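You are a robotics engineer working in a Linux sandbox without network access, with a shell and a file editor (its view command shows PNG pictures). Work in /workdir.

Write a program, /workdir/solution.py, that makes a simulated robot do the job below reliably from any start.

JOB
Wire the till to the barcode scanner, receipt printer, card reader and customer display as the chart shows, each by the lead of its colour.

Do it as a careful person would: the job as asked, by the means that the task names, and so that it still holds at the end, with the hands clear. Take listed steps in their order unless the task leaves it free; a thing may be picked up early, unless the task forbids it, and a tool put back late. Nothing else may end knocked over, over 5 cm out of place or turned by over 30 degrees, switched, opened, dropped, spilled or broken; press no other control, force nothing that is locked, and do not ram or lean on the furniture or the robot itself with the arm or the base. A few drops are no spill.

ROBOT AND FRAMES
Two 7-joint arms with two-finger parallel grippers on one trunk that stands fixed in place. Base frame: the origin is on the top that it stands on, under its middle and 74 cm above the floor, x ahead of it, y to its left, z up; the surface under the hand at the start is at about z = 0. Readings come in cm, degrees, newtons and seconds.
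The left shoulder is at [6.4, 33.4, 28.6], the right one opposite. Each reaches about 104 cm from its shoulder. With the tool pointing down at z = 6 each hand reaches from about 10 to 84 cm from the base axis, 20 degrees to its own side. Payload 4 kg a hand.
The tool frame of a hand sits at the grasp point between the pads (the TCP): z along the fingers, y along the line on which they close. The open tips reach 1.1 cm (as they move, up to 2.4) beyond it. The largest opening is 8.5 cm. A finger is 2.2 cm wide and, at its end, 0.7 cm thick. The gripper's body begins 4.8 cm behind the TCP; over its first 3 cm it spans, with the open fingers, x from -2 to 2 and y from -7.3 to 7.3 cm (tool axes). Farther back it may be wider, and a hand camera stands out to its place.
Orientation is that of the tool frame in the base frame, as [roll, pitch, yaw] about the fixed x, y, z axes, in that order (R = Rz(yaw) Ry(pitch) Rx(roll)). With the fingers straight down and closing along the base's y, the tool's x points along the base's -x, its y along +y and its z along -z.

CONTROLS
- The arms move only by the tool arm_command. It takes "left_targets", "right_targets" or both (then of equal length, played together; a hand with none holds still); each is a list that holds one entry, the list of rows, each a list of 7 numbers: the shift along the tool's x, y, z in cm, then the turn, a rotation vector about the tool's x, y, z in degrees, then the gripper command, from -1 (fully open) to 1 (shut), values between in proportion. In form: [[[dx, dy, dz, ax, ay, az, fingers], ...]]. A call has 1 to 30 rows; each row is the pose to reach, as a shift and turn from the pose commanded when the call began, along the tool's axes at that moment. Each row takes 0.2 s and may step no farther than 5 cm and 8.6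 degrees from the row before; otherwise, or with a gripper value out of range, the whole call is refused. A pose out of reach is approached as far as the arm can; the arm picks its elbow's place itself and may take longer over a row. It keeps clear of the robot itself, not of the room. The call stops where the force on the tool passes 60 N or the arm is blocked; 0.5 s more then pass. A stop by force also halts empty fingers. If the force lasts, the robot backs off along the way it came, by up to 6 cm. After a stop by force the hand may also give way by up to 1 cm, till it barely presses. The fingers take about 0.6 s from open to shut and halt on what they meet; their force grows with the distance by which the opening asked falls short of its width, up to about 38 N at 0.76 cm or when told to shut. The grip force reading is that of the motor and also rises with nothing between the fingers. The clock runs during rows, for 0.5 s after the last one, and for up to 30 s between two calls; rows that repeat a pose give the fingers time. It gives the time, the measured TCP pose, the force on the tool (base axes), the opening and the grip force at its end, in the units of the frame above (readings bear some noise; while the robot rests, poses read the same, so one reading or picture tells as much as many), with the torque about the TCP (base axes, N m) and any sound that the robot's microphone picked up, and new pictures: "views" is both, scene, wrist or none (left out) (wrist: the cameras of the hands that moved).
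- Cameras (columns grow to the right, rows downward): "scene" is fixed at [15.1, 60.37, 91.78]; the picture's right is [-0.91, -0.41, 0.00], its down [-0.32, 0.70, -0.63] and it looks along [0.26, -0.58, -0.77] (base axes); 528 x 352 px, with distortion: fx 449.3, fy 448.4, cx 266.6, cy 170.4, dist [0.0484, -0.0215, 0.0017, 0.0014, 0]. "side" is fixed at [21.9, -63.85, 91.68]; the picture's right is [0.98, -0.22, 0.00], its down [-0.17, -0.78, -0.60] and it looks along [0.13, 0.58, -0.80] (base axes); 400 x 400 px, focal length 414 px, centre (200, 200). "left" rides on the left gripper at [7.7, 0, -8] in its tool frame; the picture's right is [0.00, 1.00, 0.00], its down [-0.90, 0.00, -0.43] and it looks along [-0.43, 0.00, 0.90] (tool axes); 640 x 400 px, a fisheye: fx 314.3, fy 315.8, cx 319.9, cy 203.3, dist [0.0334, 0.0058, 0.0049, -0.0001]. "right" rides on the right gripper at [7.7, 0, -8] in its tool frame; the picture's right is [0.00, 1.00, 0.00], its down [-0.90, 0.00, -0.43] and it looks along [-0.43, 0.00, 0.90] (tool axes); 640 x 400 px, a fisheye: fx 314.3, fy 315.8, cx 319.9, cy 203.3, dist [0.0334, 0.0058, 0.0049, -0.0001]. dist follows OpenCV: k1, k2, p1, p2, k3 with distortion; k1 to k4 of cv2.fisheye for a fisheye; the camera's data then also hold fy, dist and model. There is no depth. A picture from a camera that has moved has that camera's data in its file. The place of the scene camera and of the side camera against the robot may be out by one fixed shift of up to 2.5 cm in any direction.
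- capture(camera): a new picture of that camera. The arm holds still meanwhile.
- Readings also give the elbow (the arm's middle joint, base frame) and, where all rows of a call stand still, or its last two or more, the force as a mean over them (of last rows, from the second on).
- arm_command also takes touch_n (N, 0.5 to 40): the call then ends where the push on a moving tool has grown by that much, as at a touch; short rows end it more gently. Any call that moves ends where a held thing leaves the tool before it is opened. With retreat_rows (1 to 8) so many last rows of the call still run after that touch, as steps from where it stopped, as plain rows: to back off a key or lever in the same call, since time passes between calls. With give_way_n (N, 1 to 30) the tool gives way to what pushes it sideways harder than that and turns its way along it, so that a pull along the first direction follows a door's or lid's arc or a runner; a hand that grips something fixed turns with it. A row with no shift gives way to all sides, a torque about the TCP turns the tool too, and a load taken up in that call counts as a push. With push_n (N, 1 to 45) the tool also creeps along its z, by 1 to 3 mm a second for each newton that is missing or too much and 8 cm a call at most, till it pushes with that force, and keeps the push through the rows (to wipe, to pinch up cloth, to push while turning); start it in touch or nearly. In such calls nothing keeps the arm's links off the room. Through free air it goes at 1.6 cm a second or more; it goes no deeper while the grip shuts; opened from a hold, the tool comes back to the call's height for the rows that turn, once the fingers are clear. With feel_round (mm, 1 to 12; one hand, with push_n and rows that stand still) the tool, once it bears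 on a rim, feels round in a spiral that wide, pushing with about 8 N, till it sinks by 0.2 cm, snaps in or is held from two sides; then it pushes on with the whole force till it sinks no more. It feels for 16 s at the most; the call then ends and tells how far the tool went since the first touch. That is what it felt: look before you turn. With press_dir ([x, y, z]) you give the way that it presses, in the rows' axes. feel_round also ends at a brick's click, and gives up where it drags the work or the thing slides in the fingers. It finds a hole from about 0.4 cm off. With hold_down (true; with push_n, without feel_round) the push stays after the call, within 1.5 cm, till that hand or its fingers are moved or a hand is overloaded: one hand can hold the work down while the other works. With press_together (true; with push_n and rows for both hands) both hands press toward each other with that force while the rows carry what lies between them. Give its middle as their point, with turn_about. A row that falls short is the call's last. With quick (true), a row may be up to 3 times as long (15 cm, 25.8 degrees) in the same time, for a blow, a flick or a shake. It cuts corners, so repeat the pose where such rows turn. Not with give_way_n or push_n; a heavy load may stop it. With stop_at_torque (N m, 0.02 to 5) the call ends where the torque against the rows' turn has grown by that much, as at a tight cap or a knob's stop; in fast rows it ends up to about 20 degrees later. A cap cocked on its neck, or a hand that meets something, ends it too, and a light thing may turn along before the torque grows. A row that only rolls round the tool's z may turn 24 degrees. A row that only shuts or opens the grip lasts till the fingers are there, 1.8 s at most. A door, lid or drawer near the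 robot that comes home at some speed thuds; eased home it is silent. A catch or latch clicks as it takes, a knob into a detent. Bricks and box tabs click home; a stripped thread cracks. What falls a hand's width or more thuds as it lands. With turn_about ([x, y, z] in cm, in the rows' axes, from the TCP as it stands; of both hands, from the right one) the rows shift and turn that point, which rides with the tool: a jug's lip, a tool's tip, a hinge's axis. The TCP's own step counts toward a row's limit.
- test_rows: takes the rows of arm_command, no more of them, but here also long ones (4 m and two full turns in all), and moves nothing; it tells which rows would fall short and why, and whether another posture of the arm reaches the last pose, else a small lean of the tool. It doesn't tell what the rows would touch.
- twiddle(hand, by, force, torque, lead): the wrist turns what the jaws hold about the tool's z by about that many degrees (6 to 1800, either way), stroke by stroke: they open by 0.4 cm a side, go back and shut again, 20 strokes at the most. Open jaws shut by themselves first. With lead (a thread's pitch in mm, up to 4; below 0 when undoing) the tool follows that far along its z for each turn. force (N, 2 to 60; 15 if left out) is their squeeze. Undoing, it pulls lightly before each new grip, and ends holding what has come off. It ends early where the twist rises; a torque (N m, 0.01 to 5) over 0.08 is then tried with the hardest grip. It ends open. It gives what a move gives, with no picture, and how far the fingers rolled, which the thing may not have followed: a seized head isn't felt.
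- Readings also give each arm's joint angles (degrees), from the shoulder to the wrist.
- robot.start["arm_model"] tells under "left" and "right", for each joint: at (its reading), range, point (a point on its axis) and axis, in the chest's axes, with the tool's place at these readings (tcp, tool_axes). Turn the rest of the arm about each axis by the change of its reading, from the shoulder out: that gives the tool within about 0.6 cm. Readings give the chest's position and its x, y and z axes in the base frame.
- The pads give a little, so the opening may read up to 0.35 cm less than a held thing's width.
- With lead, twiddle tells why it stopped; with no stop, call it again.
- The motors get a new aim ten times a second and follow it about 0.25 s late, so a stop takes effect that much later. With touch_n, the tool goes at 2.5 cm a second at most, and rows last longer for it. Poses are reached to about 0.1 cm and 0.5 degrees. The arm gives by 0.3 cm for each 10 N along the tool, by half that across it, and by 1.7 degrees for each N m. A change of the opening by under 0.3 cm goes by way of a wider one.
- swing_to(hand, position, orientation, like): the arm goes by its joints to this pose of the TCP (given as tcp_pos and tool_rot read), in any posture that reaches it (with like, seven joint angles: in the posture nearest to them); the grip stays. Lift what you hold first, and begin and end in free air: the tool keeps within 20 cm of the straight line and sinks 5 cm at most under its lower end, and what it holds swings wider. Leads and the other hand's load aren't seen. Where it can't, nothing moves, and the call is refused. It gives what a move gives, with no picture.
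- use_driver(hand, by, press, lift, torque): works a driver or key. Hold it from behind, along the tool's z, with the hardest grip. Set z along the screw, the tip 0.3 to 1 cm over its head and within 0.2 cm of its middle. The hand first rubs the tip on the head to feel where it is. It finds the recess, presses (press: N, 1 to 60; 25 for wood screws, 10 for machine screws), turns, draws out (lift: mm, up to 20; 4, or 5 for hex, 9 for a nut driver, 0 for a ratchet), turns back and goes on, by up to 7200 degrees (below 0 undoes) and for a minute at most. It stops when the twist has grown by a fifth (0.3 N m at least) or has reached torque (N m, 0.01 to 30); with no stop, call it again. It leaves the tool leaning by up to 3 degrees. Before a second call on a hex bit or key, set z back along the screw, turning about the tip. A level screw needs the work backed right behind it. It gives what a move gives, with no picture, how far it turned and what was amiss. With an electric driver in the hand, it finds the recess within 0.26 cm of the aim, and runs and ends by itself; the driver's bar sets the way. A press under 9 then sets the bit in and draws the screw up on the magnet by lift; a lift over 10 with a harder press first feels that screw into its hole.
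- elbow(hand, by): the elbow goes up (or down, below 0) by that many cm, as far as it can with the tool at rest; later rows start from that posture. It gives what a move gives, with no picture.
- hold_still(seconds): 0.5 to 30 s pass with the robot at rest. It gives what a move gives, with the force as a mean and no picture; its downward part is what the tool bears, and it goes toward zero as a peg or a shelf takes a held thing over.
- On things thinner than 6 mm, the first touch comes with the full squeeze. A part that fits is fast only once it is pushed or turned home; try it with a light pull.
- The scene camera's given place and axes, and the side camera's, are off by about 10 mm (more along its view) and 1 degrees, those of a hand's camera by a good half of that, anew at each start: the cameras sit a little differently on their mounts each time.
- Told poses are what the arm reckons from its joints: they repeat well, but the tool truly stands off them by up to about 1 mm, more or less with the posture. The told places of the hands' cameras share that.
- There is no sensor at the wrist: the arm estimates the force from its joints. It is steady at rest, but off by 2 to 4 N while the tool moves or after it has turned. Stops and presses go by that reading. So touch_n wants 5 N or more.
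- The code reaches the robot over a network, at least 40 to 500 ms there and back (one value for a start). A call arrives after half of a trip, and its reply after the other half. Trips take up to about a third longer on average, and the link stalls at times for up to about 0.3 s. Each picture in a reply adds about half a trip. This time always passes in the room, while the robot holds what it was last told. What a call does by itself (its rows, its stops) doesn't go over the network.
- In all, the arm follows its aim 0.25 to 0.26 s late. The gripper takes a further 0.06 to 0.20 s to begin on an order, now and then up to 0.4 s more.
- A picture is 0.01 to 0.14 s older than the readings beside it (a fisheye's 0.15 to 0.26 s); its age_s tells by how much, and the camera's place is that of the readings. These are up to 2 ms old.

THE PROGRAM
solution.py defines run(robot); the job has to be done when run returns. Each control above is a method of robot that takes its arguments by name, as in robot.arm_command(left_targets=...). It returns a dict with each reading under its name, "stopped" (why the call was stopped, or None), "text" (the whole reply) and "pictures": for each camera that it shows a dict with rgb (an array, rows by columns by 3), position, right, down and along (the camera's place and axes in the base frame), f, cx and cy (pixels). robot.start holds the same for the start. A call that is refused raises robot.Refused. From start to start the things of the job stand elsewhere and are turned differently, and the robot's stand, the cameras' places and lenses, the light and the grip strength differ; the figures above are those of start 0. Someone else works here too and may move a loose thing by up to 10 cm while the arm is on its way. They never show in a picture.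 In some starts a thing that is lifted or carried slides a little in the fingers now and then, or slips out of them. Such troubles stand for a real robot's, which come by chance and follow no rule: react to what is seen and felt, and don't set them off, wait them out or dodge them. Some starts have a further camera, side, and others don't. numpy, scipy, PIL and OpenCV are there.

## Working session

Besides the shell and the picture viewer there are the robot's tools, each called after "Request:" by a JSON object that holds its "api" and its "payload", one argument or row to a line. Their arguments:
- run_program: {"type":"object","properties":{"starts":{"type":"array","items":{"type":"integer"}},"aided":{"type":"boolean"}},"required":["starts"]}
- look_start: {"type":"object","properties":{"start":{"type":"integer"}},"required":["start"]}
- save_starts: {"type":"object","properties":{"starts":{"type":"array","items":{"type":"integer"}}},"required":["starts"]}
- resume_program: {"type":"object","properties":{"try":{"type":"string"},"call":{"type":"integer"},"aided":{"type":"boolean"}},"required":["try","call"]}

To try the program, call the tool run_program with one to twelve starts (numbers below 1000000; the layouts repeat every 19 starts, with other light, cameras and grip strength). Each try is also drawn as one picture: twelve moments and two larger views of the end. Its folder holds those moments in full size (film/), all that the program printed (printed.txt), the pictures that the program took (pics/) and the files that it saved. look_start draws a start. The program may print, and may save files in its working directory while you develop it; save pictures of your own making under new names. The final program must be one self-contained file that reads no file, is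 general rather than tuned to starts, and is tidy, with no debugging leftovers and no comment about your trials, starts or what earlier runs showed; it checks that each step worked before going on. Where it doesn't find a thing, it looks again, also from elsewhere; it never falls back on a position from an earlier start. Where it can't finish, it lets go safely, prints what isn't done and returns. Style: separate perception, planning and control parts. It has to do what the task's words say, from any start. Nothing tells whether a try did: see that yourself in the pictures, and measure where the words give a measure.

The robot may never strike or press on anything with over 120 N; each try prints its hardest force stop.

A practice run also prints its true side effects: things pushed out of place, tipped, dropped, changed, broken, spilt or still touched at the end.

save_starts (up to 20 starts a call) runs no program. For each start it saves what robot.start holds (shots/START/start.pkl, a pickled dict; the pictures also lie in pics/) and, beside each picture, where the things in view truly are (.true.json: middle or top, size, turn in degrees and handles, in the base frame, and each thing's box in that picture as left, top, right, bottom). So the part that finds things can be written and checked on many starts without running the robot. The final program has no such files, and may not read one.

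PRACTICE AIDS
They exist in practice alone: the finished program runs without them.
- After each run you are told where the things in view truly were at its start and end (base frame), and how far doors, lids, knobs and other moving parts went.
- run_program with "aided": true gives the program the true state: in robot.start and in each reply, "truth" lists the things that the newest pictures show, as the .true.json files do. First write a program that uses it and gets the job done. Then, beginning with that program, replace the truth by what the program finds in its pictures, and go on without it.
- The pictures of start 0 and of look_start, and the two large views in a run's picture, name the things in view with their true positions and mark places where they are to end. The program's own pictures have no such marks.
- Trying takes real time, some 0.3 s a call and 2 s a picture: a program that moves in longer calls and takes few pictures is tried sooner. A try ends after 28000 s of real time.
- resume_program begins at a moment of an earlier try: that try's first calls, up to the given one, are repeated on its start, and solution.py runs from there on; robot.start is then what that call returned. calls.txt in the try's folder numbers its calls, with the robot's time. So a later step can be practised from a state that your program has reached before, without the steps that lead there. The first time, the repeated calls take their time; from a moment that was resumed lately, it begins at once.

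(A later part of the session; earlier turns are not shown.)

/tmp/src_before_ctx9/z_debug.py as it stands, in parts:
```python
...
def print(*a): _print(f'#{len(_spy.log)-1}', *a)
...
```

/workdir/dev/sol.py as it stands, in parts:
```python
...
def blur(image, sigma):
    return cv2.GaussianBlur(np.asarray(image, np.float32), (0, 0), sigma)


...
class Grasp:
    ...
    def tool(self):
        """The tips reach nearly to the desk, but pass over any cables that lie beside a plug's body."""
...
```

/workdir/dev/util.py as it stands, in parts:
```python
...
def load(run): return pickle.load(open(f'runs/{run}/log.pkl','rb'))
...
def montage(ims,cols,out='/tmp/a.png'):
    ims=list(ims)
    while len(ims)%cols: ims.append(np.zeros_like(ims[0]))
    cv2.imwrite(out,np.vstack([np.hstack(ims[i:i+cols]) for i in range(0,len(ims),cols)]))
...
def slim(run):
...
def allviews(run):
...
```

```bash
cd /workdir && cat src/b_view.py src/h_arms.py
```

```text
# ======================================================================================
# Perception: pictures
# ======================================================================================

def remap(image, uv):
    """The image's values at any array of pixel places; zero outside."""
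    flat = np.asarray(uv, np.float32).reshape(-1, 2)
    rows = -(-len(flat) // 4096)
    padded = np.zeros((rows * 4096, 2), np.float32)
    padded[:len(flat)] = flat
    out = cv2.remap(image, padded.reshape(rows, 4096, 2), None, cv2.INTER_LINEAR)
    return out.reshape(-1, *image.shape[2:])[:len(flat)].reshape(*uv.shape[:-1], *image.shape[2:])


def blur(image, sigma):
    return cv2.GaussianBlur(np.asarray(image, np.float32), (0, 0), sigma)


class Lens:
    """A hand camera's fisheye."""

    def __init__(self, picture):
        self.f = np.array([picture["f"], picture.get("fy", picture["f"])], float)
        self.c = np.array([picture["cx"], picture["cy"]], float)
        self.k = np.r_[np.asarray(picture.get("dist", np.zeros(4)), float)[3::-1], 1.0]

    def project(self, points):
        r = np.hypot(points[..., 0], points[..., 1]) + 1e-9
        angle = np.arctan2(r, points[..., 2])
        return points[..., :2] * (angle * np.polyval(self.k, angle ** 2) / r)[..., None] * self.f + self.c

    def rays(self, uv):
        xy = (np.asarray(uv, float) - self.c) / self.f
        r = np.linalg.norm(xy, axis=-1) + 1e-9
        angle = r
        for _ in range(6):
            angle = r / np.polyval(self.k, angle ** 2)
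        return np.concatenate([xy * (np.sin(angle) / r)[..., None], np.cos(angle)[..., None]], -1)


def told_camera(picture):
    axes = np.column_stack([picture["right"], picture["down"], picture["along"]])
    return Pose(np.asarray(picture["position"], float), Rotation.from_matrix(axes).as_matrix())


def log_chroma(rgb):
    logs = np.log(blur(rgb, 0.7) + 8.0)
    return logs[..., [0, 2]] - logs[..., 1:2]


def desk_chroma(pictures):
    """The chroma of the brown desk, against which all colours are judged."""
    c = np.concatenate([log_chroma(p["rgb"])[::3, ::3].reshape(-1, 2) for p in pictures])
    brown = c[(c[:, 0] > 0.05) & (c[:, 1] < -0.08) & (c[:, 0] - c[:, 1] > 0.22) & (c[:, 1] > -0.65)]
    middle = np.median(brown, axis=0)
    return np.median(brown[np.linalg.norm(brown - middle, axis=1) < 0.12], axis=0)


def colourfulness(chroma):
    """For each lead colour: about 1 on that colour, 0 on the desk, on greys and on other colours."""
    u, v = chroma[..., 0], chroma[..., 1]
    raw = {"red": (u - 0.08 - 0.6 * np.maximum(-v, 0.0) - np.maximum(v - 0.35, 0.0)) / 0.45,
           "yellow": (-v - 0.06 - np.maximum(np.abs(u) - 0.15, 0.0)) / 0.45,
           "green": (-u - 0.12 - 1.1 * np.maximum(v + 0.05, 0.0)) / 0.55,
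           "blue": np.minimum((v - 0.6 * u - 0.6) / 0.4, (-u - 0.1) / 0.2)}
    return {name: np.clip(value, 0.0, 1.5).astype(np.float32) for name, value in raw.items()}


@dataclass
class Camera:
    """What is known of one hand's camera: its told and its true place in the tool frame."""
    lens: Lens
    told: Pose
    true: Pose
    desk: np.ndarray


class View:
    """A hand camera's picture, with the camera's true place in the base frame."""

    def __init__(self, picture, camera, opening):
        self.rgb = np.asarray(picture["rgb"], np.float32)
        self.camera, self.opening = camera, opening
        self.tool = told_camera(picture) @ camera.told.inverse()
        self.pose = self.tool @ camera.true

    def project(self, points):
        return self.camera.lens.project(self.pose.local(points))

    def rays(self, uv):
        return self.camera.lens.rays(uv) @ self.pose.R.T

    def sample(self, image, points):
        return remap(image, self.project(points))

    def distance(self, point):
        return float(np.linalg.norm(point - self.pose.p))

    def on_desk(self, point):
        """The place on the desk that lies behind a point, as the camera sees it."""
        return self.pose.p + (point - self.pose.p) * self.pose.p[2] / (self.pose.p[2] - point[2])

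    def sees(self, points):
        return self.sample(self.free, points) > 0.99

    def plane(self, z, reach, pitch):
        """A square grid of points at one height, round the place under the camera."""
        span = np.arange(-reach, reach, pitch)
        return (grid(span, span, [z]) + self.pose.p * (1, 1, 0)).reshape(len(span), len(span), 3)

    @cached_property
    def chroma(self):
        return log_chroma(self.rgb) - self.camera.desk.astype(np.float32)

    @cached_property
    def colour(self):
        return colourfulness(self.chroma)

    @cached_property
    def any_colour(self):
        return np.max(list(self.colour.values()), axis=0)

    @cached_property
    def near_colour(self):
        """Each colour's map widened over its blurred fringe."""
        return {name: cv2.dilate(image, np.ones((3, 3))) for name, image in self.colour.items()}

    @cached_property
    def depth_inside(self):
        """For each colour, how many pixels deep inside a patch of that colour each pixel lies."""
        return {name: cv2.distanceTransform((image * self.free > 0.4).astype(np.uint8), cv2.DIST_L2, 5)
                for name, image in self.colour.items()}

    @cached_property
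    def things(self):
        """Over 0.5 where the picture shows anything but the desk: lead colours and greys."""
        desk = self.camera.desk.astype(np.float32)
        return np.maximum(self.any_colour, 0.75 * (self.chroma @ -desk) / (desk @ desk))

    @cached_property
    def light(self):
        return np.log(self.rgb.mean(axis=2) + 8.0)

    @cached_property
    def free(self):
        """1 where the picture shows the room, 0 where it shows the hand's own fingers."""
        mask = np.zeros(self.rgb.shape[:2], np.uint8)
        mask[2:-2, 2:-2] = 1
        half, tip = self.opening / 2, finger_reach(self.opening)
        boxes = [((-1.1, 1.1), (half, half + 0.8), (tip - 3.8, tip)),
                 ((-0.8, 0.8), (half + 0.7, half + 1.5), (tip - 3.8, tip - 0.2)),
                 ((-1.4, 1.4), (half + 0.15, half + 3.5), (tip - 5.2, tip - 3.3)),
                 ((-2.0, 2.0), (min(half, 1.0) + 0.3, 7.3), (-8.0, tip - 5.6))]
        for (xs, ys, zs), side in product(boxes, (-1, 1)):
            corners = grid(np.linspace(*xs, 3), side * np.linspace(*ys, 5), np.linspace(*zs, 3))
            uv = self.camera.lens.project(self.camera.true.local(corners))
            cv2.fillConvexPoly(mask, cv2.convexHull(np.round(uv * 16).astype(np.int32)), 0, shift=4)
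        return mask.astype(np.float32)


def find_edges(image, uv, normals, reach):
    """Along each normal, the offset of the strongest fall of the image, and its steepness."""
    steps = np.arange(-reach, reach + 0.01, 0.5)
    profile = remap(image, uv[:, None] + steps[None, :, None] * normals[:, None])
    fall = -ndimage.gaussian_filter1d(profile, 1.5, axis=1, order=1, mode="nearest") * 2.0
    best = np.argmax((fall * (1.0 - 0.4 * np.abs(steps) / reach))[:, 1:-1], axis=1) + 1
    a, b, c = (fall[np.arange(len(uv)), best + k] for k in (-1, 0, 1))
    between = np.clip(0.5 * (a - c) / np.minimum(a - 2 * b + c, -1e-9), -1.0, 1.0)
    return steps[best] + 0.5 * between, b


# ======================================================================================
# Perception: where the hand cameras sit, from the edges of the open fingers
# ======================================================================================

# Edges of the open finger on the tool's +y side: from, to, and the way from light to dark.
FINGER_EDGES = (((-1.1, 4.335, -2.0), (-1.1, 4.335, 0.8), (0, 1, 0)),
                ((-0.6, 4.285, 1.08), (0.6, 4.28, 1.08), (0, 1, 0)),
                ((1.1, 4.31, 0.87), (1.1, 4.42, 0.87), (0, 0, -1)),
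                ((1.1, 4.49, -2.3), (1.1, 4.49, 0.6), (0, -1, 0)),
                ((1.1, 5.02, -2.3), (1.1, 5.02, -1.1), (0, 1, 0)))


def finger_edge_points():
    """Points on both fingers' edges, with the edges' directions and their dark sides."""
    parts = []
    for (a, b, dark), side in product(FINGER_EDGES, (-1, 1)):
        a, b, dark = (np.array(v, float) * (1, side, 1) for v in (a, b, dark))
        count = max(6, int(8 * np.linalg.norm(b - a)))
        parts.append(np.stack(np.broadcast_arrays(np.linspace(a, b, count), b - a, dark)))
    return np.concatenate(parts, axis=1)


def calibrate_camera(shots):
    """The Camera from (picture, tool pose) pairs taken with the fingers wide open; None if unsure."""
    pictures = [picture for picture, _ in shots]
    lens = Lens(pictures[0])
    mounts = [tool.inverse() @ told_camera(picture) for picture, tool in shots]
    told = Pose(np.mean([m.p for m in mounts], axis=0),
                Rotation.from_matrix([m.R for m in mounts]).mean().as_matrix())
    light = np.mean([np.log(p["rgb"].mean(axis=2) + 8.0) for p in pictures], axis=0).astype(np.float32)
    points, along, dark = finger_edge_points()

    def image_edges(step):
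        mount = told.nudged(step)
        uv, uv_along, uv_dark = (lens.project(mount.local(points + 0.01 * d)) for d in (0.0, along, dark))
        normals = (uv_along - uv)[:, ::-1] * (1, -1)
        normals *= np.sign(np.sum(normals * (uv_dark - uv), axis=1))[:, None]
        return uv, normals / np.linalg.norm(normals, axis=1)[:, None]

    step = np.zeros(6)
    for span, pitch, sigma in ((2.2, 0.2, 2.5), (0.3, 0.06, 1.3)):
        shifts = step[:3] + grid(*[np.arange(-span, span + 0.01, pitch)] * 3)
        uv = lens.project(told.local(points[::2])[None] - shifts[:, None])
        normals = image_edges(step)[1][::2] * sigma
        soft = blur(light, sigma)
        fall = remap(soft, uv - normals) - remap(soft, uv + normals)
        step[:3] = shifts[np.argmax(np.tanh(fall / 0.2).mean(axis=1))]
    spread = np.array([1.0, 1.0, 1.0, 0.25, 0.25, 0.25])
    for reach in (5.0, 3.0, 2.0):
        uv, normals = image_edges(step)
        offsets, steepness = find_edges(light, uv, normals, reach)
        found, weight = uv + offsets[:, None] * normals, np.clip(steepness / 0.06, 0.0, 1.0)

        def misses(s):
            return np.sum((lens.project(told.nudged(s).local(points)) - found) * normals, axis=1)

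        step = least_squares(lambda s: np.r_[misses(s) * weight, 0.4 * s / spread], step,
                             loss="soft_l1", f_scale=0.4).x
    if np.mean((np.abs(misses(step)) < 0.8) & (weight > 0.5)) < 0.6:
        return None
    return Camera(lens, told, told.nudged(step), desk_chroma(pictures))


# ======================================================================================
# Control: the arms
# ======================================================================================

WIDE_OPEN = 8.54


class Setback(Exception):
    """A step that didn't work out; the job goes on from a fresh look."""


class Rig:
    """The robot: its two arms, its latest readings and what it has heard."""

    def __init__(self, robot):
        self.robot, self.reply, self.sounds = robot, robot.start, []
        self.arms = {hand: Arm(self, hand) for hand in HANDS}

    def call(self, control, **arguments):
        """Runs a control; True if it ran to its end."""
        try:
            self.reply = getattr(self.robot, control)(**arguments)
        except self.robot.Refused as refusal:
            raise Setback(f"{control} was refused: {refusal}") from None
        self.sounds.append(str(self.reply.get("heard") or ""))
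        return not self.reply["stopped"]

    def heard(self, word):
        return sum(sound.count(word) for sound in self.sounds)

    @property
    def joints(self):
        return {hand: arm.joints for hand, arm in self.arms.items()}

    def able_at(self, point):
        """The joint angles of those arms that weren't held up near the point more than once."""
        able = {hand: arm.joints for hand, arm in self.arms.items()
                if sum(np.linalg.norm((place - point)[:2]) < 6.0 for place in arm.held_up) < 2}
        return able or self.joints

    def take(self, task):
        """The assigned arm, brought to the start of its route, with the other one out of the way."""
        arm, idle = self.arms[task.hand], self.arms[other_hand(task.hand)]
        if min(SIDE[task.hand] * (pose.p[1] - idle.pose.p[1]) for pose in [arm.pose, *task.route]) < 32.0:
            idle.park()
        arm.travel(task.route[0], task.joints)
        return arm

    def look_from(self, *poses):
        """A view from the first of the poses that a hand can get to; None if there is no such pose."""
        routes = ([at_height(pose, max(pose.p[2], TRAVEL_HEIGHT)), pose] for pose in poses)
        for task in filter(None, (assign(route, self.joints) for route in routes)):
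            with suppress(Setback):
                arm = self.take(task)
                if task.route[1].p[2] < TRAVEL_HEIGHT:
                    arm.reach(task.route[1], rest=0)
                return arm.look()
        return None


class Arm:
    def __init__(self, rig, hand):
        self.rig, self.hand = rig, hand
        self.asked_opening = WIDE_OPEN
        self.camera = None
        self.held_up = []       # the places that it didn't get to

    def reading(self, name):
        return self.rig.reply[f"{self.hand}_{name}"]

    @property
    def pose(self):
        axes = Rotation.from_euler("xyz", self.reading("tool_rot"), degrees=True).as_matrix()
        return Pose(np.array(self.reading("tcp_pos"), float), axes)

    @property
    def joints(self):
        return np.array(self.reading("joint angles"), float)

    @property
    def opening(self):
        return self.reading("width")

    def move(self, goal=None, opening=None, step=2.0, rest=2, **options):
        """Straight to the goal, step cm a row, then rest rows still. False if it was stopped."""
        if opening is not None:
            self.asked_opening = opening
        fingers = float(np.clip(1.0 - 2.0 * self.asked_opening / WIDE_OPEN, -1.0, 1.0))
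        way = np.zeros(6) if goal is None else self.pose.step_to(goal)
        count = max(np.linalg.norm(way[:3]) / step, np.linalg.norm(way[3:]) / 6.0, goal is not None)
        count = int(min(np.ceil(count), 30 - rest))
        shares = [k / count for k in range(1, count + 1)] + [1.0] * rest
        rows = [[*map(float, way * share), fingers] for share in shares]
        return self.rig.call("arm_command", **{f"{self.hand}_targets": [rows], "views": "none", **options})

    def reach(self, goal, **options):
        """A move that has to arrive."""
        if not self.move(goal, **options) or np.linalg.norm(self.pose.p - goal.p) > 1.0:
            self.held_up.append(goal.p)
            raise Setback(f"the {self.hand} hand was held up on its way")

    def swing_to(self, pose, joints):
        """Into a posture by the joints. False if the robot finds no way there."""
        angles = Rotation.from_matrix(pose.R).as_euler("xyz", degrees=True)
        try:
            arrived = self.rig.call("swing_to", hand=self.hand, position=pose.p.tolist(),
                                    orientation=angles.tolist(), like=joints.tolist())
        except Setback as why:
            print("  swing refused", why, self.hand, self.pose.p.round(), self.joints.round(), pose.p.round(), joints.round())
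            return False
        if not arrived:
            raise Setback(f"the {self.hand} arm was stopped: {self.rig.reply['stopped']}")
        return True

    def swing(self, poses, chain):
        """Along planned postures, in as few swings as keep the tool near its way; straight where it can't swing."""
        for pose, joints, following in zip(poses, chain, [*chain[1:], None]):
            if following is None or np.abs(following - self.joints)[:6].max() > 45.0:
                if not self.swing_to(pose, joints):
                    self.reach(pose, step=3.0, rest=0)

    def carry(self, goals, then):
        """Takes what the hand holds to the first goal from which it can go on to then."""
        for goal in goals:
            route = line(self.pose, goal) + [goal]
            chain, cost = plan_postures(self.hand, route + line(goal, then), start=self.joints)
            if np.isfinite(cost):
                return self.swing(route, chain[:len(route)])
        self.reach(goals[0], step=3.0)

    def close_on(self, tool, grasp):
        """Comes down round what lies at the tool's pose, and shuts the fingers on it, on a plug gently at first."""
        self.reach(backed(tool, APPROACH), opening=grasp.opening, step=3.0)
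        self.move(tool, step=0.5, touch_n=10.0)
        if tool.local(self.pose.p)[2] < -0.45:
            raise Setback(f"the {self.hand} fingers came down on something")
        for opening in [grasp.width - 0.3] * grasp.on_body + [0.0]:
            if not self.move(opening=opening, rest=1):
                self.release()
                raise Setback(f"the {self.hand} fingers were stopped as they shut")

    def push(self, direction, **options):
        self.move(rest=8, press_dir=(self.pose.R.T @ direction).tolist(), **options)

    def holds(self, width):
        return abs(self.opening - width) < 0.14

    def release(self):
        self.move(opening=self.opening + 1.2, rest=1)

    def rise(self, z=TRAVEL_HEIGHT, step=4.0):
        """Straight up to a height; an arm at full stretch then draws in toward its shoulder to get there."""
        for share in (0.0, 0.1):
            if self.pose.p[2] < z - 1.0:
                inward = on_side(self.hand, SHOULDER) - self.pose.p
                self.move(at_height(self.pose.shifted(share * inward), z), step=step, rest=0)

    def travel(self, goal, joints=None):
        """Takes the empty hand to a goal at travel height or above; it changes posture at a hub."""
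        self.rise()
        route = line(self.pose, goal) + [goal] * 2
        chain, cost = plan_postures(self.hand, route, start=self.joints, end=joints, spin=True)
        if np.isfinite(cost):
            return self.swing(route, chain)
        for hub in hub_poses(self.hand):
            route = through(hub, goal)
            chain, cost = plan_postures(self.hand, route, near=self.joints, end=joints, spin=True)
            if np.isfinite(cost):
                self.rise(hub.p[2] - 6.0)
                lean = Rotation.align_vectors(hub.R[:, 2], self.pose.R[:, 2])[0].as_matrix()
                self.move(Pose(hub.p, lean @ self.pose.R), step=4.0, rest=0)
                if self.swing_to(hub, chain[0]):
                    return self.swing(route, chain)
        raise Setback(f"the {self.hand} hand can't get to {goal.p.round()}")

    def park(self):
        """Out to its own side, turned whichever way is least trouble."""
        spot = on_side(self.hand, PARK)
        if np.linalg.norm(self.pose.p - spot) > 3.0:
            self.rise()
            goals = [tool_pose(spot, heading) for heading in range(0, 360, 45)]
            self.travel(min(goals, key=lambda g: plan_postures(self.hand, line(self.pose, g), start=self.joints)[1]))

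    def picture(self):
        self.move(views="wrist")
        return self.rig.reply["pictures"][self.hand]

    def look(self):
        return View(self.picture(), self.camera, self.opening)
```

View /tmp/a.png

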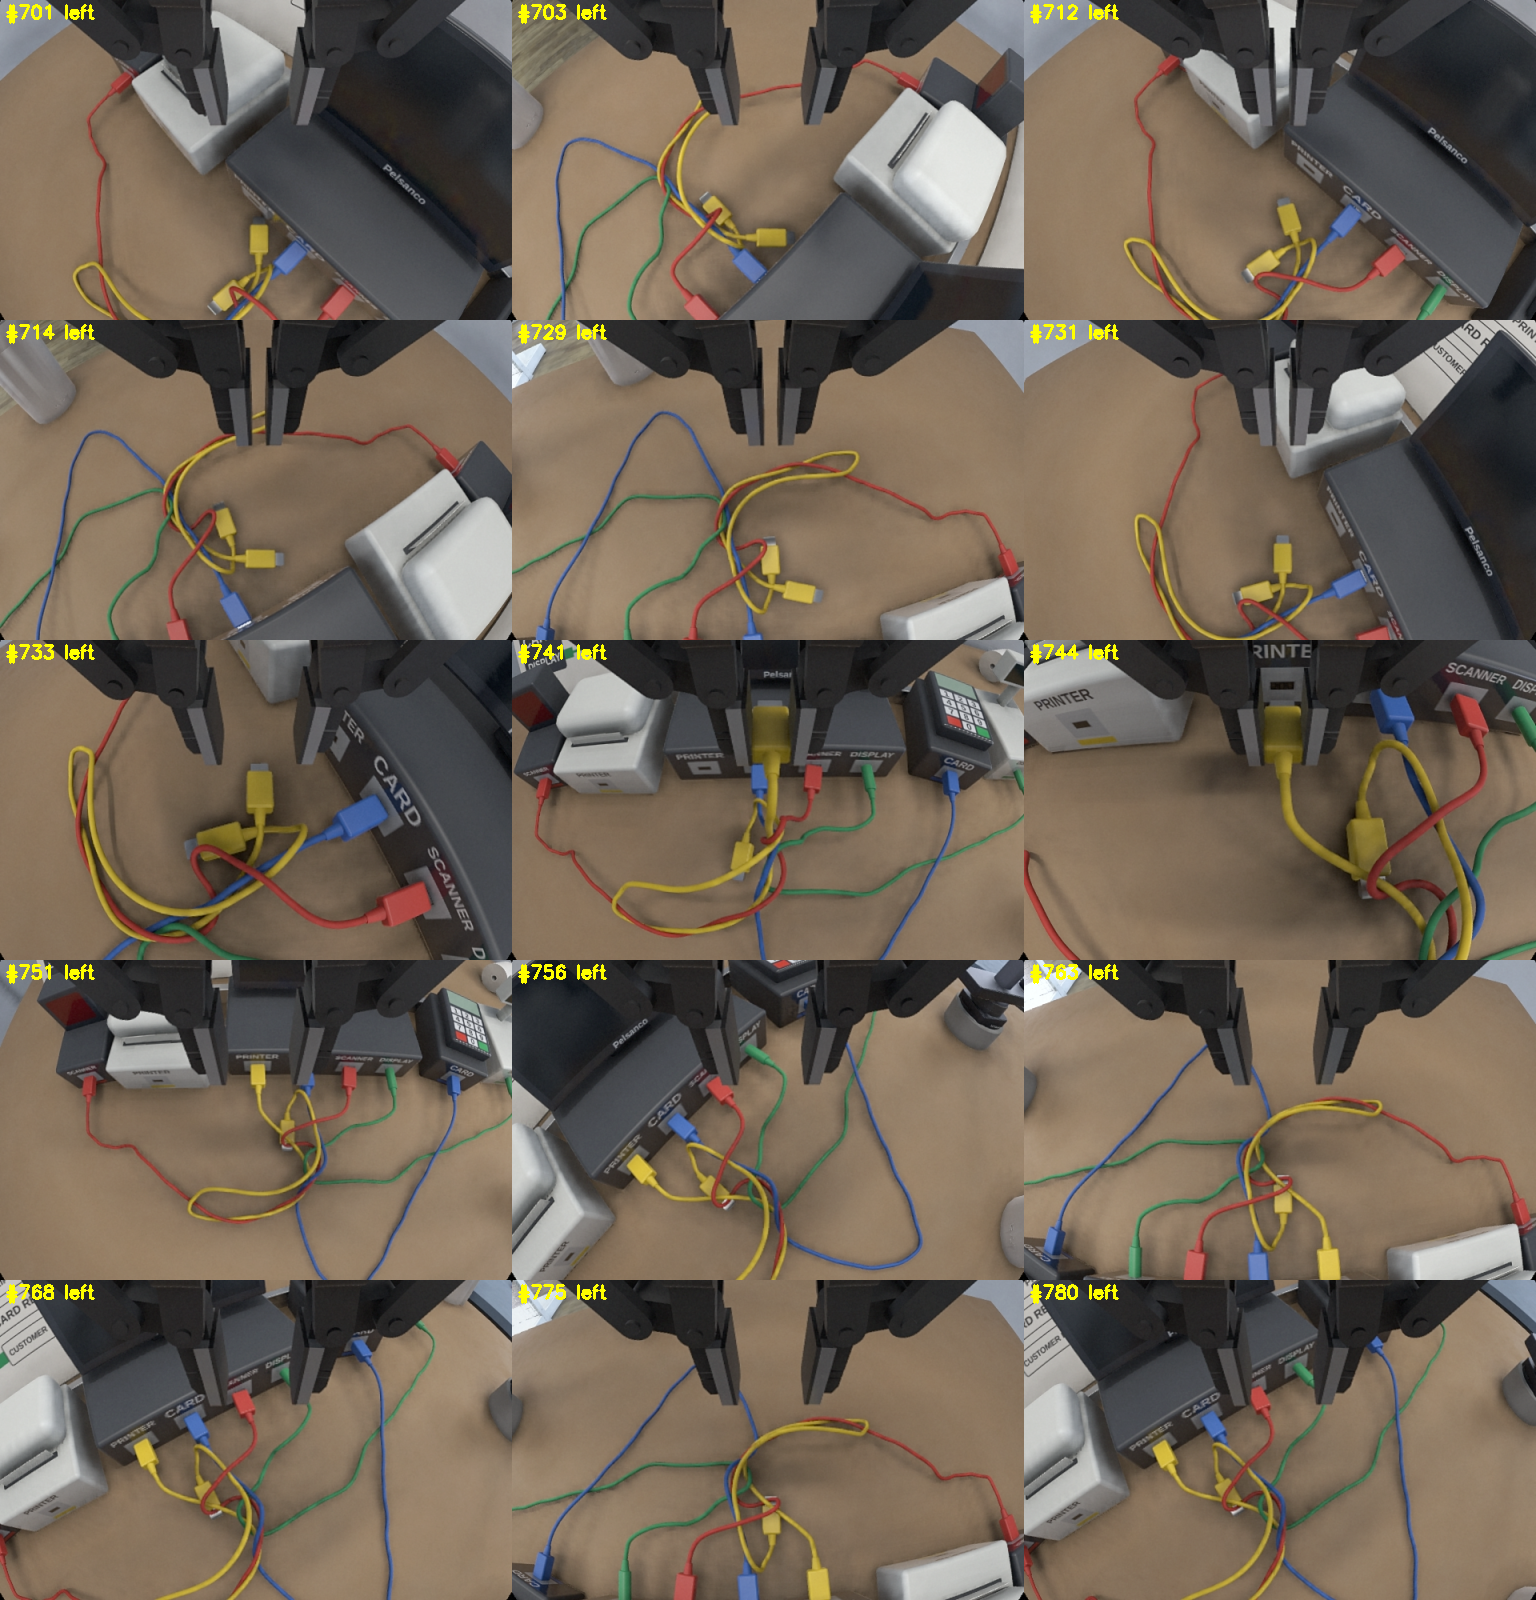

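```bash
cd /workdir && cat dev/util.py | head -80; cat src/z_debug.py; cat dev/gripstat.py; ls runs | cut -c1-3 | sort | uniq -c | tr '\n' ' '; du -sh runs
```

```text
import sys,pickle,time; sys.path[:0]=['dev']
from sol import *
def tp(r,h): return Pose(np.array(r[h+'_tcp_pos']),Rotation.from_euler('xyz',r[h+'_tool_rot'],degrees=True).as_matrix())
def views(L,h,cam=None):
    R=[r for r in L if r.get('pictures') and h in r['pictures']]
    cam=cam or calibrate_camera([(r['pictures'][h],tp(r,h)) for r in R if r[h+'_width']>8.4][:6])
    V=[View(r['pictures'][h],cam,r[h+'_width']) for r in R]
    for v,r in zip(V,R): v.reply=r
    return V
def load(run): return pickle.load(open(f'runs/{run}/log.pkl','rb'))
NM={FLAT:'F',BLOCK:'B',BARREL:'O'}
def overlay(v,pl,sc=6,r=42):
    c=np.round(v.project(pl.pose.p)).astype(int); r=int(3.3*314/v.distance(pl.pose.p)); sc=400/(2*r)
    M=np.array([[-sc,0,200+sc*c[0]],[0,-sc,200+sc*c[1]]])
    im=cv2.warpAffine((255*(v.rgb[...,::-1]/255)**.8).astype(np.uint8),M,(400,400),flags=cv2.INTER_CUBIC)
    for part in plug_parts(pl.shape):
        uv=v.project(pl.pose.carry(part))@M[:,:2].T+M[:,2]
        cv2.polylines(im,[cv2.convexHull((uv*16).astype(np.int32))],True,(255,0,255),1,cv2.LINE_AA,4)
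    return im
def montage(ims,cols,out='/tmp/a.png'):
    ims=list(ims)
    while len(ims)%cols: ims.append(np.zeros_like(ims[0]))
    cv2.imwrite(out,np.vstack([np.hstack(ims[i:i+cols]) for i in range(0,len(ims),cols)]))
import glob,os
def slim(run):
    n,_,s=str(run).partition("s"); d=glob.glob(f"runs/{int(n):03d}_start{s or chr(42)}")[0]
    L=pickle.load(open(d+'/slim.pkl','rb')); files=sorted(glob.glob(d+'/pics/*.png'))
    files=[f for f in files if not os.path.basename(f).startswith('000_')]
    for i,r in enumerate(L):
        for h,p in r['pictures'].items():
            f=f'{d}/pics/000_{h}.png' if i==0 else files.pop(0)
            assert h in os.path.basename(f),(f,h,i)
            p['file']=f
    return L
def rgbify(L):
    for r in L:
        for p in r['pictures'].values():
            if os.path.exists(p['file']): p['rgb']=cv2.imread(p['file'])[...,::-1].copy()
    return L
def allviews(run):
    L=rgbify(slim(run)); V={}
    for h in HANDS:
        R=[(i,r) for i,r in enumerate(L) if h in r['pictures'] and 'rgb' in r['pictures'][h]]
        if len(R)<2: continue
        cam=calibrate_camera([(r['pictures'][h],tp(r,h)) for i,r in R if r[h+'_width']>8.4][:3])
        for i,r in R:
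            v=View(r['pictures'][h],cam,r[h+'_width']); v.reply=r; v.hand=h; V[i]=v
    return L,dict(sorted(V.items()))


import pickle as _pk, time as _t, traceback as _tb
_run = run
class _Spy:
    def __init__(s, r):
        s.r = r; s.start = r.start; s.Refused = r.Refused; s.log = [s.slim(r.start, 'start', {})]
    def slim(s, rep, name, kw):
        d = {k: v for k, v in rep.items() if k != 'pictures'}
        d['pictures'] = {h: {k: v for k, v in p.items() if k != 'rgb'} for h, p in (rep.get('pictures') or {}).items()}
        d['call'] = (name, kw); d['wall'] = _t.time()
        return d
    def __getattr__(s, name):
        def f(**kw):
            rep = getattr(s.r, name)(**kw); s.log.append(s.slim(rep, name, kw))
            if rep.get('heard') or rep['stopped']: _print(f'      #{len(s.log)-1}', name, rep.get('heard'), rep['stopped'])
            return rep
        return f
_STATE = None
def _restore(job):
    S = _STATE; A = np.array
    for h, (pic, told, true, desk) in S['cams'].items():
        arm = job.rig.arms[h]
        arm.camera = Camera(Lens(pic), Pose(A(told[0]), A(told[1])), Pose(A(true[0]), A(true[1])), A(desk))
        arm.asked_opening = max(arm.opening, 2.5)
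    for port, (p, heading) in S['ports'].items():
        job.bench.ports[port] = Socket(A(p), heading, SHAPES[port[0]], 0.1, np.zeros(2))
    job.bench.filled = set(S['filled'])
    job.let_go()
_print = print
_spy = None
def print(*a): _print(f'#{len(_spy.log)-1}', *a)
def run(robot):
    global _spy
    np.set_printoptions(suppress=True, linewidth=200)
    _spy = _Spy(robot); t0 = _t.time()
    try:
        if _STATE: Wiring.survey = _restore
        _run(_spy)
    except Exception:
        _print(_tb.format_exc())
    _print('wall', round(_t.time() - t0), 'cpu', round(_t.process_time()), 'sim', _spy.log[-1]['time'], 'calls', len(_spy.log), 'pics', sum(len(r['pictures']) for r in _spy.log))
    _pk.dump(_spy.log, open('slim.pkl', 'wb'))
import glob,re,sys
rows=[]
for f in sorted(sum([glob.glob(f'runs/{a}*/printed.txt') for a in sys.argv[1:]],[])):
    T=open(f).read().splitlines(); shift=False; col=''
    for i,l in enumerate(T):
        m=re.match(r"#\d+ \('(\w+)', '\w+'\) \[",l)
        if m: shift=False; col=m[1]
        if '  shift' in l: shift=True
        m=re.search(r'#(\d+)\s+grip \[(.*?)\] ([\d.]+) ([\d.]+) width ([\d.]+)',l)
        if m:
            out=[]
            for k in T[i+1:]:
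                if re.match(r"#\d+ \('",k) or ' grip ' in k: break
                if 'SETBACK' in k: out.append(k.split('SETBACK')[1][:40])
                if ' pop' in k: out.append('POP')
                if 'feel_round' in k: out.append('feel')
                if '  slip' in k: out.append(k.split('slip')[1].split(']')[0].strip()+']')
            rows.append((shift,float(m[4]),f[5:16],m[1],col,m[2].split()[0],m[3],m[5],out))
clean=[r for r in rows if not r[0] and r[1]<0.12]
print(len(clean),'clean direct; trouble:',[(r[2],r[3],r[4],r[7],r[8]) for r in clean if any(not o.startswith('[') for o in r[8])])
for r in sorted(rows,key=lambda r:r[:2]):
    if r[1]>=0.12 and (not r[0] or r[1]>0.6 or r[8]): print(*r)
print('shifts',sum(r[0] for r in rows))
      1 002       1 003       1 004       1 005       1 006       1 007       3 008      12 009       1 010       1 011      12 012       1 013       1 014      12 015       1 016       1 017       1 018       1 019      12 020      12 021 2.0G	runs
```

```bash
cd /workdir && python dev/gripstat.py 012 015 020 021 | cut -c1-170; cat > dev/snag.py <<'EOF'
from util import *
rows=[]
for d in sorted(glob.glob('runs/01[2-9]_*')+glob.glob('runs/02*_*')):
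    if not os.path.exists(d+'/slim.pkl'): continue
    run=d[5:8].lstrip('0')+'s'+d.split('start')[1]
    try: L,V=allviews(run)
    except Exception as e: print(run,e); continue
    for i,v in list(V.items()):
        if v.camera is None: continue
        if v.reply[v.hand+'_finger_force']<5 and v.tool.p[2]>7:
            hand=cv2.erode(1-v.free,np.ones((9,9)))
            hand[:4]=hand[-4:]=0; hand[:,:4]=hand[:,-4:]=0
            a=((v.any_colour>0.7)*hand).sum()
            rows.append((a,run,i))
        del V[i]
rows.sort(reverse=True)
print(len(rows)); print([(int(a),r,i) for a,r,i in rows[:90]])
pickle.dump(rows,open('/tmp/snag.pkl','wb'))
EOF
timeout 550 python dev/snag.py
```

```text
377 clean direct; trouble: [('012_start32', '76', 'yellow', '1.11', [" the fingers don't hold the yellow plug "]), ('012_start32', '100', 'yellow', '1.11', [" the fingers
False 0.12 015_start43 363 red -1. 3.3 1.71 ['[-0.04  4.77]']
False 0.12 015_start45 65 green -0.3 2.8 1.28 ['POP', ' the right hand was held up on its way']
False 0.12 015_start47 162 red -0.1 2.45 1.71 ['[0.08 1.55]']
False 0.12 015_start56 214 red -0.7 3.3 1.72 ['[0.03 2.16]']
False 0.12 015_start70 286 red -0.7 3.3 1.72 ['[-0.04 -0.33]']
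False 0.12 020_start60 45 blue -0.4 3.2 1.6 ['[ 0.08 -0.46]']
False 0.12 020_start62 96 green -1.3 2.3 1.19 ['[-0.01 -0.21]']
False 0.12 020_start62 118 green -0.3 2.3 1.19 ['[0.06 0.06]']
False 0.12 020_start62 145 red -0.4 2.8 1.71 ['[-0.11 -1.16]']
False 0.12 020_start71 101 blue -1. 2.7 1.59 ['[0.14 0.24]']
False 0.12 020_start94 200 red -1.3 2.8 1.72 ['[-0.04  2.12]']
False 0.14 012_start31 132 green -1.3 2.8 1.22 ['[ 0.22 -4.45]']
False 0.14 012_start31 271 yellow -0.4 3.3 1.66 ['[ 0.03 -1.15]']
False 0.14 012_start33 178 blue -0.4 2.35 1.6 ['[0.11 1.26]']
False 0.14 012_start39 126 green -0.1 2.8 1.2 ['[ 0.2  -0.21]']
False 0.14 012_start39 283 blue -0.3 3.2 1.64 ['[ 0.24 -6.53]', ' the blue plug has slipped in the finger']
False 0.14 012_start44 274 green -1.3 2.8 1.2 ['[0.02 0.21]']
False 0.14 015_start48 42 yellow -1.3 2.45 1.66 ['[0.07 2.07]']
False 0.17 012_start33 101 red -1.3 2.8 1.68 ['[-0.06 -0.23]']
False 0.17 015_start56 299 green -0.7 2.3 1.17 ['[-0.26  4.47]', " the green plug's socket isn't where it "]
False 0.19 012_start38 167 blue -0.7 2.35 1.6 ['[0.02 0.4]']
False 0.19 021_start10 190 blue -1.3 2.35 1.59 ['[0.05 1.52]']
False 0.26 012_start34 173 red -1.3 2.45 1.68 ['[-0.18 -1.78]']
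False 0.26 020_start63 245 green -1.3 1.95 1.19 ['[0.09 1.92]']
False 0.29 012_start35 174 blue -1.3 2.35 1.61 ['[-0.02  0.31]']
False 0.29 020_start68 222 red -1.3 2.45 1.73 ['[-0.2   6.92]', ' the red plug has slipped in the fingers']
False 0.29 021_start10 680 red -0.1 2.45 1.68 ['[-0.02 -0.13]']
False 0.31 015_start47 211 green -1.3 1.95 1.16 ['[ 0.04 -0.15]']
False 0.31 021_start10 90 green -0.1 1.95 1.15 ['[-0.3   5.45]']
False 0.34 012_start31 92 green -1. 1.95 1.22 ['[-0.17  2.32]']
False 0.34 021_start10 245 green -1.3 2.8 1.2 ['POP', 'POP', '[-0.02  0.42]']
False 0.34 021_start10 63 red -1.3 3.3 1.67 ['POP', '[-0.09  1.45]']
False 0.36 020_start67 272 blue -0.1 2.35 1.6 ['[ 0.17 -2.9]']
False 0.43 020_start60 92 blue -0.1 2.35 1.6 ['[-0.08  1.25]']
False 0.46 021_start95 263 yellow -0.7 2.45 1.67 ['[ 0.17 -2.47]']
False 0.6 012_start38 392 blue -1.3 3.2 1.6 ['[-0.   -1.19]']
False 0.6 015_start48 349 blue -1.3 2.35 1.6 ['[ 0.03 -4.49]']
False 0.62 015_start46 191 blue -0.4 3.2 1.63 ['[-0.12  2.17]']
False 0.65 015_start43 153 blue -0.1 2.35 1.64 ['[-0.77  6.85]', ' the blue plug has slipped in the finger']
False 0.65 015_start75 254 blue -1.3 2.35 1.6 ['[-0.02 -0.41]']
False 0.67 012_start39 235 blue -0.7 2.35 1.6 ['[-0.46  9.53]', ' the blue plug has slipped in the finger']
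False 0.7 021_start10 487 yellow -1. 2.45 1.71 ['POP', '[-0.14 -1.29]']
False 0.72 012_start42 240 red -1.3 2.45 1.68 ['[-0.12  2.42]']
False 0.77 015_start46 90 red -0.1 2.45 1.73 ['[ 0.04 -2.45]']
False 0.77 021_start10 731 red -1.3 2.45 1.08 [' the left fingers came down on something']
False 0.79 012_start39 214 blue -0.1 2.35 1.6 ['[ 0.1  -0.84]']
False 0.79 015_start52 359 yellow -0.1 2.45 1.72 ['[-0.03 -5.3]']
False 0.79 021_start10 166 red -1.3 3.3 1.71 ['[-0.04 -2.32]']
False 0.82 012_start32 287 blue -1.3 2.35 1.6 ['[-0.15 -1.02]']
False 0.82 015_start48 211 green -1.3 1.95 1.15 ['[-0.03 -1.46]']
False 0.84 012_start38 124 red -0.4 2.45 1.67 ['[0.05 1.19]']
False 0.86 012_start31 205 yellow -1.3 2.8 0.35 [" the fingers don't hold the yellow plug "]
False 0.89 015_start56 189 blue -0.1 3.2 1.61 ['[ 0.05 -1.18]']
False 0.91 012_start44 152 red -0.1 2.45 1.72 ['[-0.15 -2.06]']
False 0.91 015_start48 270 red -1. 2.45 1.66 ['[0.09 1.77]']
False 0.91 015_start51 317 blue -0.1 3.2 1.61 ['[ 0.04 -2.41]']
False 0.91 015_start75 364 green -0.4 1.95 1.15 ['[0.16 0.72]']
False 0.94 015_start75 233 blue -1.3 2.35 1.6 ['[-0.02  0.26]']
False 1.01 015_start43 126 green -1.3 1.95 1.24 ['[-0.43 -4.47]', 'feel']
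False 1.03 015_start49 105 blue -0.1 2.35 1.56 [' the right hand was held up on its way']
False 1.06 015_start56 278 green -1.3 1.95 1.17 ['[0.05 0.2]']
False 1.08 015_start52 195 blue -1.3 2.7 1.64 ['[-0.16  1.13]']
False 1.08 015_start70 171 blue -0.1 3.2 1.6 ['[ 0.06 -0.41]']
False 1.1 021_start10 747 red -0.1 2.45 1.71 ['[ 0.27 -2.19]']
False 1.2 015_start48 113 blue -1.3 3.2 1.6 ['[-0.25  0.92]']
False 1.34 015_start48 147 blue -1.3 3.2 1.6 [' the right hand was held up on its way']
False 1.44 015_start49 610 green -1.3 1.95 3.19 [" the fingers don't hold the green plug b"]
False 1.44 015_start52 389 yellow -0.1 2.45 1.72 ['[-0.45  8.99]', ' the yellow plug has slipped in the fing']
False 1.61 015_start45 237 blue -0.1 3.2 1.59 ['[ 0.03 -0.21]']
False 1.8 012_start33 220 yellow -1. 3.3 1.72 ['[-0.48  2.93]']
False 1.97 015_start45 106 green -1.3 2.8 1.16 ['[-0.02 -2.2]']
False 2.02 015_start49 632 green -0.4 1.95 3.19 [" the fingers don't hold the green plug b"]
False 2.04 021_start10 623 red -0.1 3.3 1.05 []
True 0.12 012_start32 457 yellow -4.4 2.4 0.27 ['POP', ' the yellow lead is caught']
True 0.14 021_start10 784 yellow -4.2 1.6 0.0 [' the fingers missed the yellow lead']
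True 0.24 021_start10 222 green 1.8 1.95 0.0 [' the fingers missed the green lead']
True 0.5 021_start10 270 yellow -4. 2.4 0.33 ['POP', ' the yellow lead is caught']
True 0.53 021_start10 803 yellow -5.6 1.6 0.0 [' the fingers missed the yellow lead']
True 0.62 020_start59 232 green -6. 2.4 0.32 ['POP']
True 0.65 015_start45 202 blue 1.8 3.2 1.59 []
True 0.65 021_start10 533 red 1.8 1.6 0.33 ['POP']
True 0.77 020_start59 167 green -5.5 2.4 0.32 []
True 0.86 021_start10 853 yellow -5.7 2.0 0.33 []
True 0.86 021_start97 337 red -1.8 3.3 1.68 []
True 0.94 015_start43 290 blue -6.1 1.6 0.28 []
True 0.94 020_start59 203 green -5. 2.4 0.36 [' the green lead is caught']
True 0.96 020_start64 370 red -1.8 2.8 1.71 []
True 0.98 020_start64 124 blue -4.9 1.6 0.24 []
True 1.08 021_start10 232 green -3.4 2.4 0.29 []
True 1.15 021_start10 209 green -5.9 1.6 0.52 []
True 1.27 021_start10 582 red 1.8 2.45 1.71 []
True 1.3 015_start49 457 green -7.2 1.6 0.3 []
True 1.37 015_start49 574 green 1.2 1.95 3.19 []
True 1.46 021_start10 285 yellow -0.6 2.45 1.71 [' the yellow lead is caught']
True 1.61 015_start52 114 red -5.9 1.6 0.32 []
True 1.73 015_start49 694 blue -3.4 2.4 3.19 []
True 2.06 015_start49 425 green -3.5 1.6 3.15 []
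True 2.18 021_start10 422 red -3.7 1.6 0.33 []
True 2.23 015_start49 377 green -5.4 1.6 3.12 []
True 2.28 021_start10 580 red -3.6 2.4 0.36 ['POP', 'POP']
True 3.12 015_start43 260 blue -7.4 1.6 0.47 ['POP', ' the blue lead is caught']
True 3.12 021_start10 357 yellow -18.6 1.6 0.0 [' the fingers missed the yellow lead']
True 3.17 021_start10 385 yellow -17.6 1.6 0.0 [' the fingers missed the yellow lead']
True 3.82 021_start10 839 yellow 10.5 1.6 0.33 []
True 3.94 021_start10 399 yellow -18.1 1.6 0.0 [' the fingers missed the yellow lead']
True 3.98 021_start10 451 yellow -18.5 1.6 0.0 [' the fingers missed the yellow lead']
True 5.64 020_start89 321 green 16.9 1.6 0.2 []
True 5.71 020_start60 185 yellow 16. 1.6 0.23 []
True 6.62 020_start60 171 yellow 15.3 1.6 0.23 []
shifts 210
13s32 list index out of range
16s49 list index out of range
2323
[(2968, '21s109', 847), (2608, '21s109', 323), (2586, '21s109', 327), (2476, '21s109', 331), (2455, '15s49', 644), (2424, '20s79', 264), (2385, '15s49', 622), (2243, '15s52', 322), (2174, '15s49', 236), (2094, '15s49', 195), (2052, '20s89', 97), (2050, '12s36', 122), (2028, '20s68', 307), (1991, '15s70', 356), (1938, '15s49', 325), (1915, '15s49', 316), (1903, '21s109', 339), (1835, '20s89', 139), (1778, '15s49', 334), (1737, '15s49', 188), (1712, '21s116', 194), (1675, '15s52', 300), (1661, '21s109', 430), (1643, '21s109', 501), (1643, '15s49', 229), (1575, '21s95', 20), (1551, '15s51', 291), (1515, '12s32', 159), (1479, '20s59', 320), (1477, '20s67', 266), (1462, '20s68', 25), (1457, '20s94', 145), (1453, '21s105', 330), (1431, '12s34', 235), (1369, '21s102', 166), (1364, '20s79', 64), (1357, '21s109', 325), (1349, '20s89', 90), (1334, '20s89', 199), (1333, '20s79', 60), (1321, '15s70', 257), (1313, '20s79', 169), (1313, '15s43',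 172), (1295, '12s39', 280), (1291, '12s44', 216), (1282, '21s105', 199), (1281, '12s39', 256), (1277, '21s109', 321), (1265, '20s89', 221), (1259, '21s102', 593), (1237, '12s38', 290), (1215, '15s49', 307), (1214, '21s105', 357), (1205, '21s108', 207), (1204, '15s41', 213), (1202, '21s116', 62), (1202, '12s40', 241), (1197, '21s97', 423), (1197, '15s49', 114), (1178, '21s108', 181), (1169, '20s89', 171), (1167, '15s43', 58), (1149, '21s97', 312), (1147, '21s101', 219), (1144, '12s38', 18), (1136, '20s59', 66), (1133, '21s97', 168), (1121, '21s106', 350), (1121, '20s79', 94), (1120, '20s89', 381), (1117, '15s52', 373), (1114, '15s51', 348), (1112, '12s31', 125), (1110, '12s33', 273), (1100, '15s51', 354), (1092, '12s36', 72), (1084, '12s44', 62), (1083, '21s101', 63), (1075, '21s97', 67), (1072, '12s32', 584), (1066, '21s106', 198), (1066, '15s46', 134), (1064, '15s49', 92), (1063, '21s109', 390), (1059, '21s104', 58), (1052, '21s109', 333), (1045, '20s67', 268), (1045, '12s32', 284), (1038, '15s48', 294), (1033, '21s109', 751)]
```

```bash
cd /workdir && cat > dev/snag.py <<'EOF'
from util import *
rows=[]
for d in sorted(glob.glob('runs/01[2-9]_*')+glob.glob('runs/02*_*')):
    if not os.path.exists(d+'/slim.pkl'): continue
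    run=d[5:8].lstrip('0')+'s'+d.split('start')[1]
    try: L,V=allviews(run)
    except Exception as e: print(run,e); continue
    for i,v in list(V.items()):
        if v.camera is None: continue
        if v.reply[v.hand+'_finger_force']<5 and v.tool.p[2]>7:
            hand=cv2.erode(1-v.free,np.ones((7,7)))
            hand[:4]=hand[-4:]=0; hand[:,:4]=hand[:,-4:]=0
            vivid=np.ptp(blur(v.rgb,1.0),axis=2)>25
            m=((v.any_colour>0.7)&vivid)
            a=cv2.distanceTransform((m*hand).astype(np.uint8),cv2.DIST_L2,5)
            rows.append((float(a.max()),int((a>0).sum()),run,i,v.reply['pictures'][v.hand]['file']))
        del V[i]
rows.sort(reverse=True)
print(len(rows)); print([(round(a,1),b,r,i) for a,b,r,i,f in rows[:70]])
pickle.dump(rows,open('/tmp/snag.pkl','wb'))
EOF
timeout 550 python dev/snag.py; cat > dev/snagshow.py <<'EOF'
from util import *
rows=pickle.load(open('/tmp/snag.pkl','rb'))[int(sys.argv[1]):int(sys.argv[2])]
ims=[]
for a,b,r,i,f in rows:
    im=cv2.imread(f)[::-1,::-1][:260,120:520]; im=(255*(im/255)**.7).astype(np.uint8); im=cv2.resize(im,(300,195))
    cv2.putText(im,f'{r} #{i} {a:.1f} {b}',(3,190),0,0.5,(0,255,255),1); ims.append(im)
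montage(ims,6)
EOF
python dev/snagshow.py 0 42
```

```text
13s32 list index out of range
16s49 list index out of range
2323
[(19.0, 1786, '20s89', 139), (18.8, 1649, '21s109', 430), (18.2, 3029, '21s109', 847), (16.8, 1302, '20s67', 266), (16.0, 1582, '21s109', 501), (15.8, 1933, '15s49', 316), (15.8, 1850, '15s70', 356), (15.8, 1174, '21s97', 423), (15.6, 1114, '12s44', 62), (15.6, 1961, '15s49', 325), (15.4, 1140, '20s59', 66), (15.4, 2111, '20s89', 97), (15.2, 2456, '20s79', 264), (15.0, 1156, '21s106', 350), (15.0, 1118, '21s97', 67), (14.8, 1181, '12s38', 18), (14.8, 1125, '15s51', 354), (14.8, 1201, '12s40', 241), (14.8, 1126, '21s116', 62), (14.6, 2100, '20s68', 307), (14.6, 1611, '21s95', 20), (14.6, 1131, '21s101', 219), (14.6, 1151, '15s51', 348), (14.6, 937, '20s63', 63), (14.4, 1304, '12s44', 216), (14.4, 1702, '21s116', 194), (14.2, 1013, '15s52', 373), (14.2, 1592, '15s52', 300), (14.0, 1225, '12s39', 256), (14.0, 996, '12s42', 114), (14.0, 989, '12s31', 241), (14.0, 1093, '12s36', 72), (14.0, 913, '21s109', 564), (13.8, 1244, '12s39', 280), (13.8, 981, '21s109', 522), (13.8, 973, '21s104', 58), (13.6, 893, '12s34', 93), (13.4, 1280, '20s79', 60), (13.4, 901, '15s45', 279), (13.4, 852, '20s94', 63), (13.2, 950, '12s40', 258), (13.2, 1075, '21s109', 751), (13.2, 1061, '12s31', 125), (13.0, 1434, '20s68', 25), (13.0, 903, '21s109', 873), (13.0, 1884, '15s49', 334), (13.0, 1528, '12s32', 159), (13.0, 931, '12s35', 215), (12.8, 1212, '15s41', 213), (12.8, 1000, '21s101', 63), (12.4, 1369, '21s102', 166), (12.4, 1263, '15s43', 172), (12.4, 1006, '15s46', 231), (12.4, 623, '21s101', 45), (12.2, 1051, '20s89', 381), (12.2, 1103, '21s105', 330), (12.2, 776, '21s109', 869), (12.0, 1445, '20s79', 169), (12.0, 1041, '15s43', 58), (12.0, 762, '21s102', 252), (11.8, 999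, '15s56', 186), (11.8, 823, '21s102', 523), (11.6, 1119, '21s116', 314), (11.6, 1105, '12s32', 584), (11.6, 746, '20s63', 45), (11.6, 734, '15s56', 161), (11.6, 998, '20s68', 334), (11.6, 961, '12s32', 37), (11.6, 957, '15s51', 42), (11.6, 877, '21s106', 22)]
```

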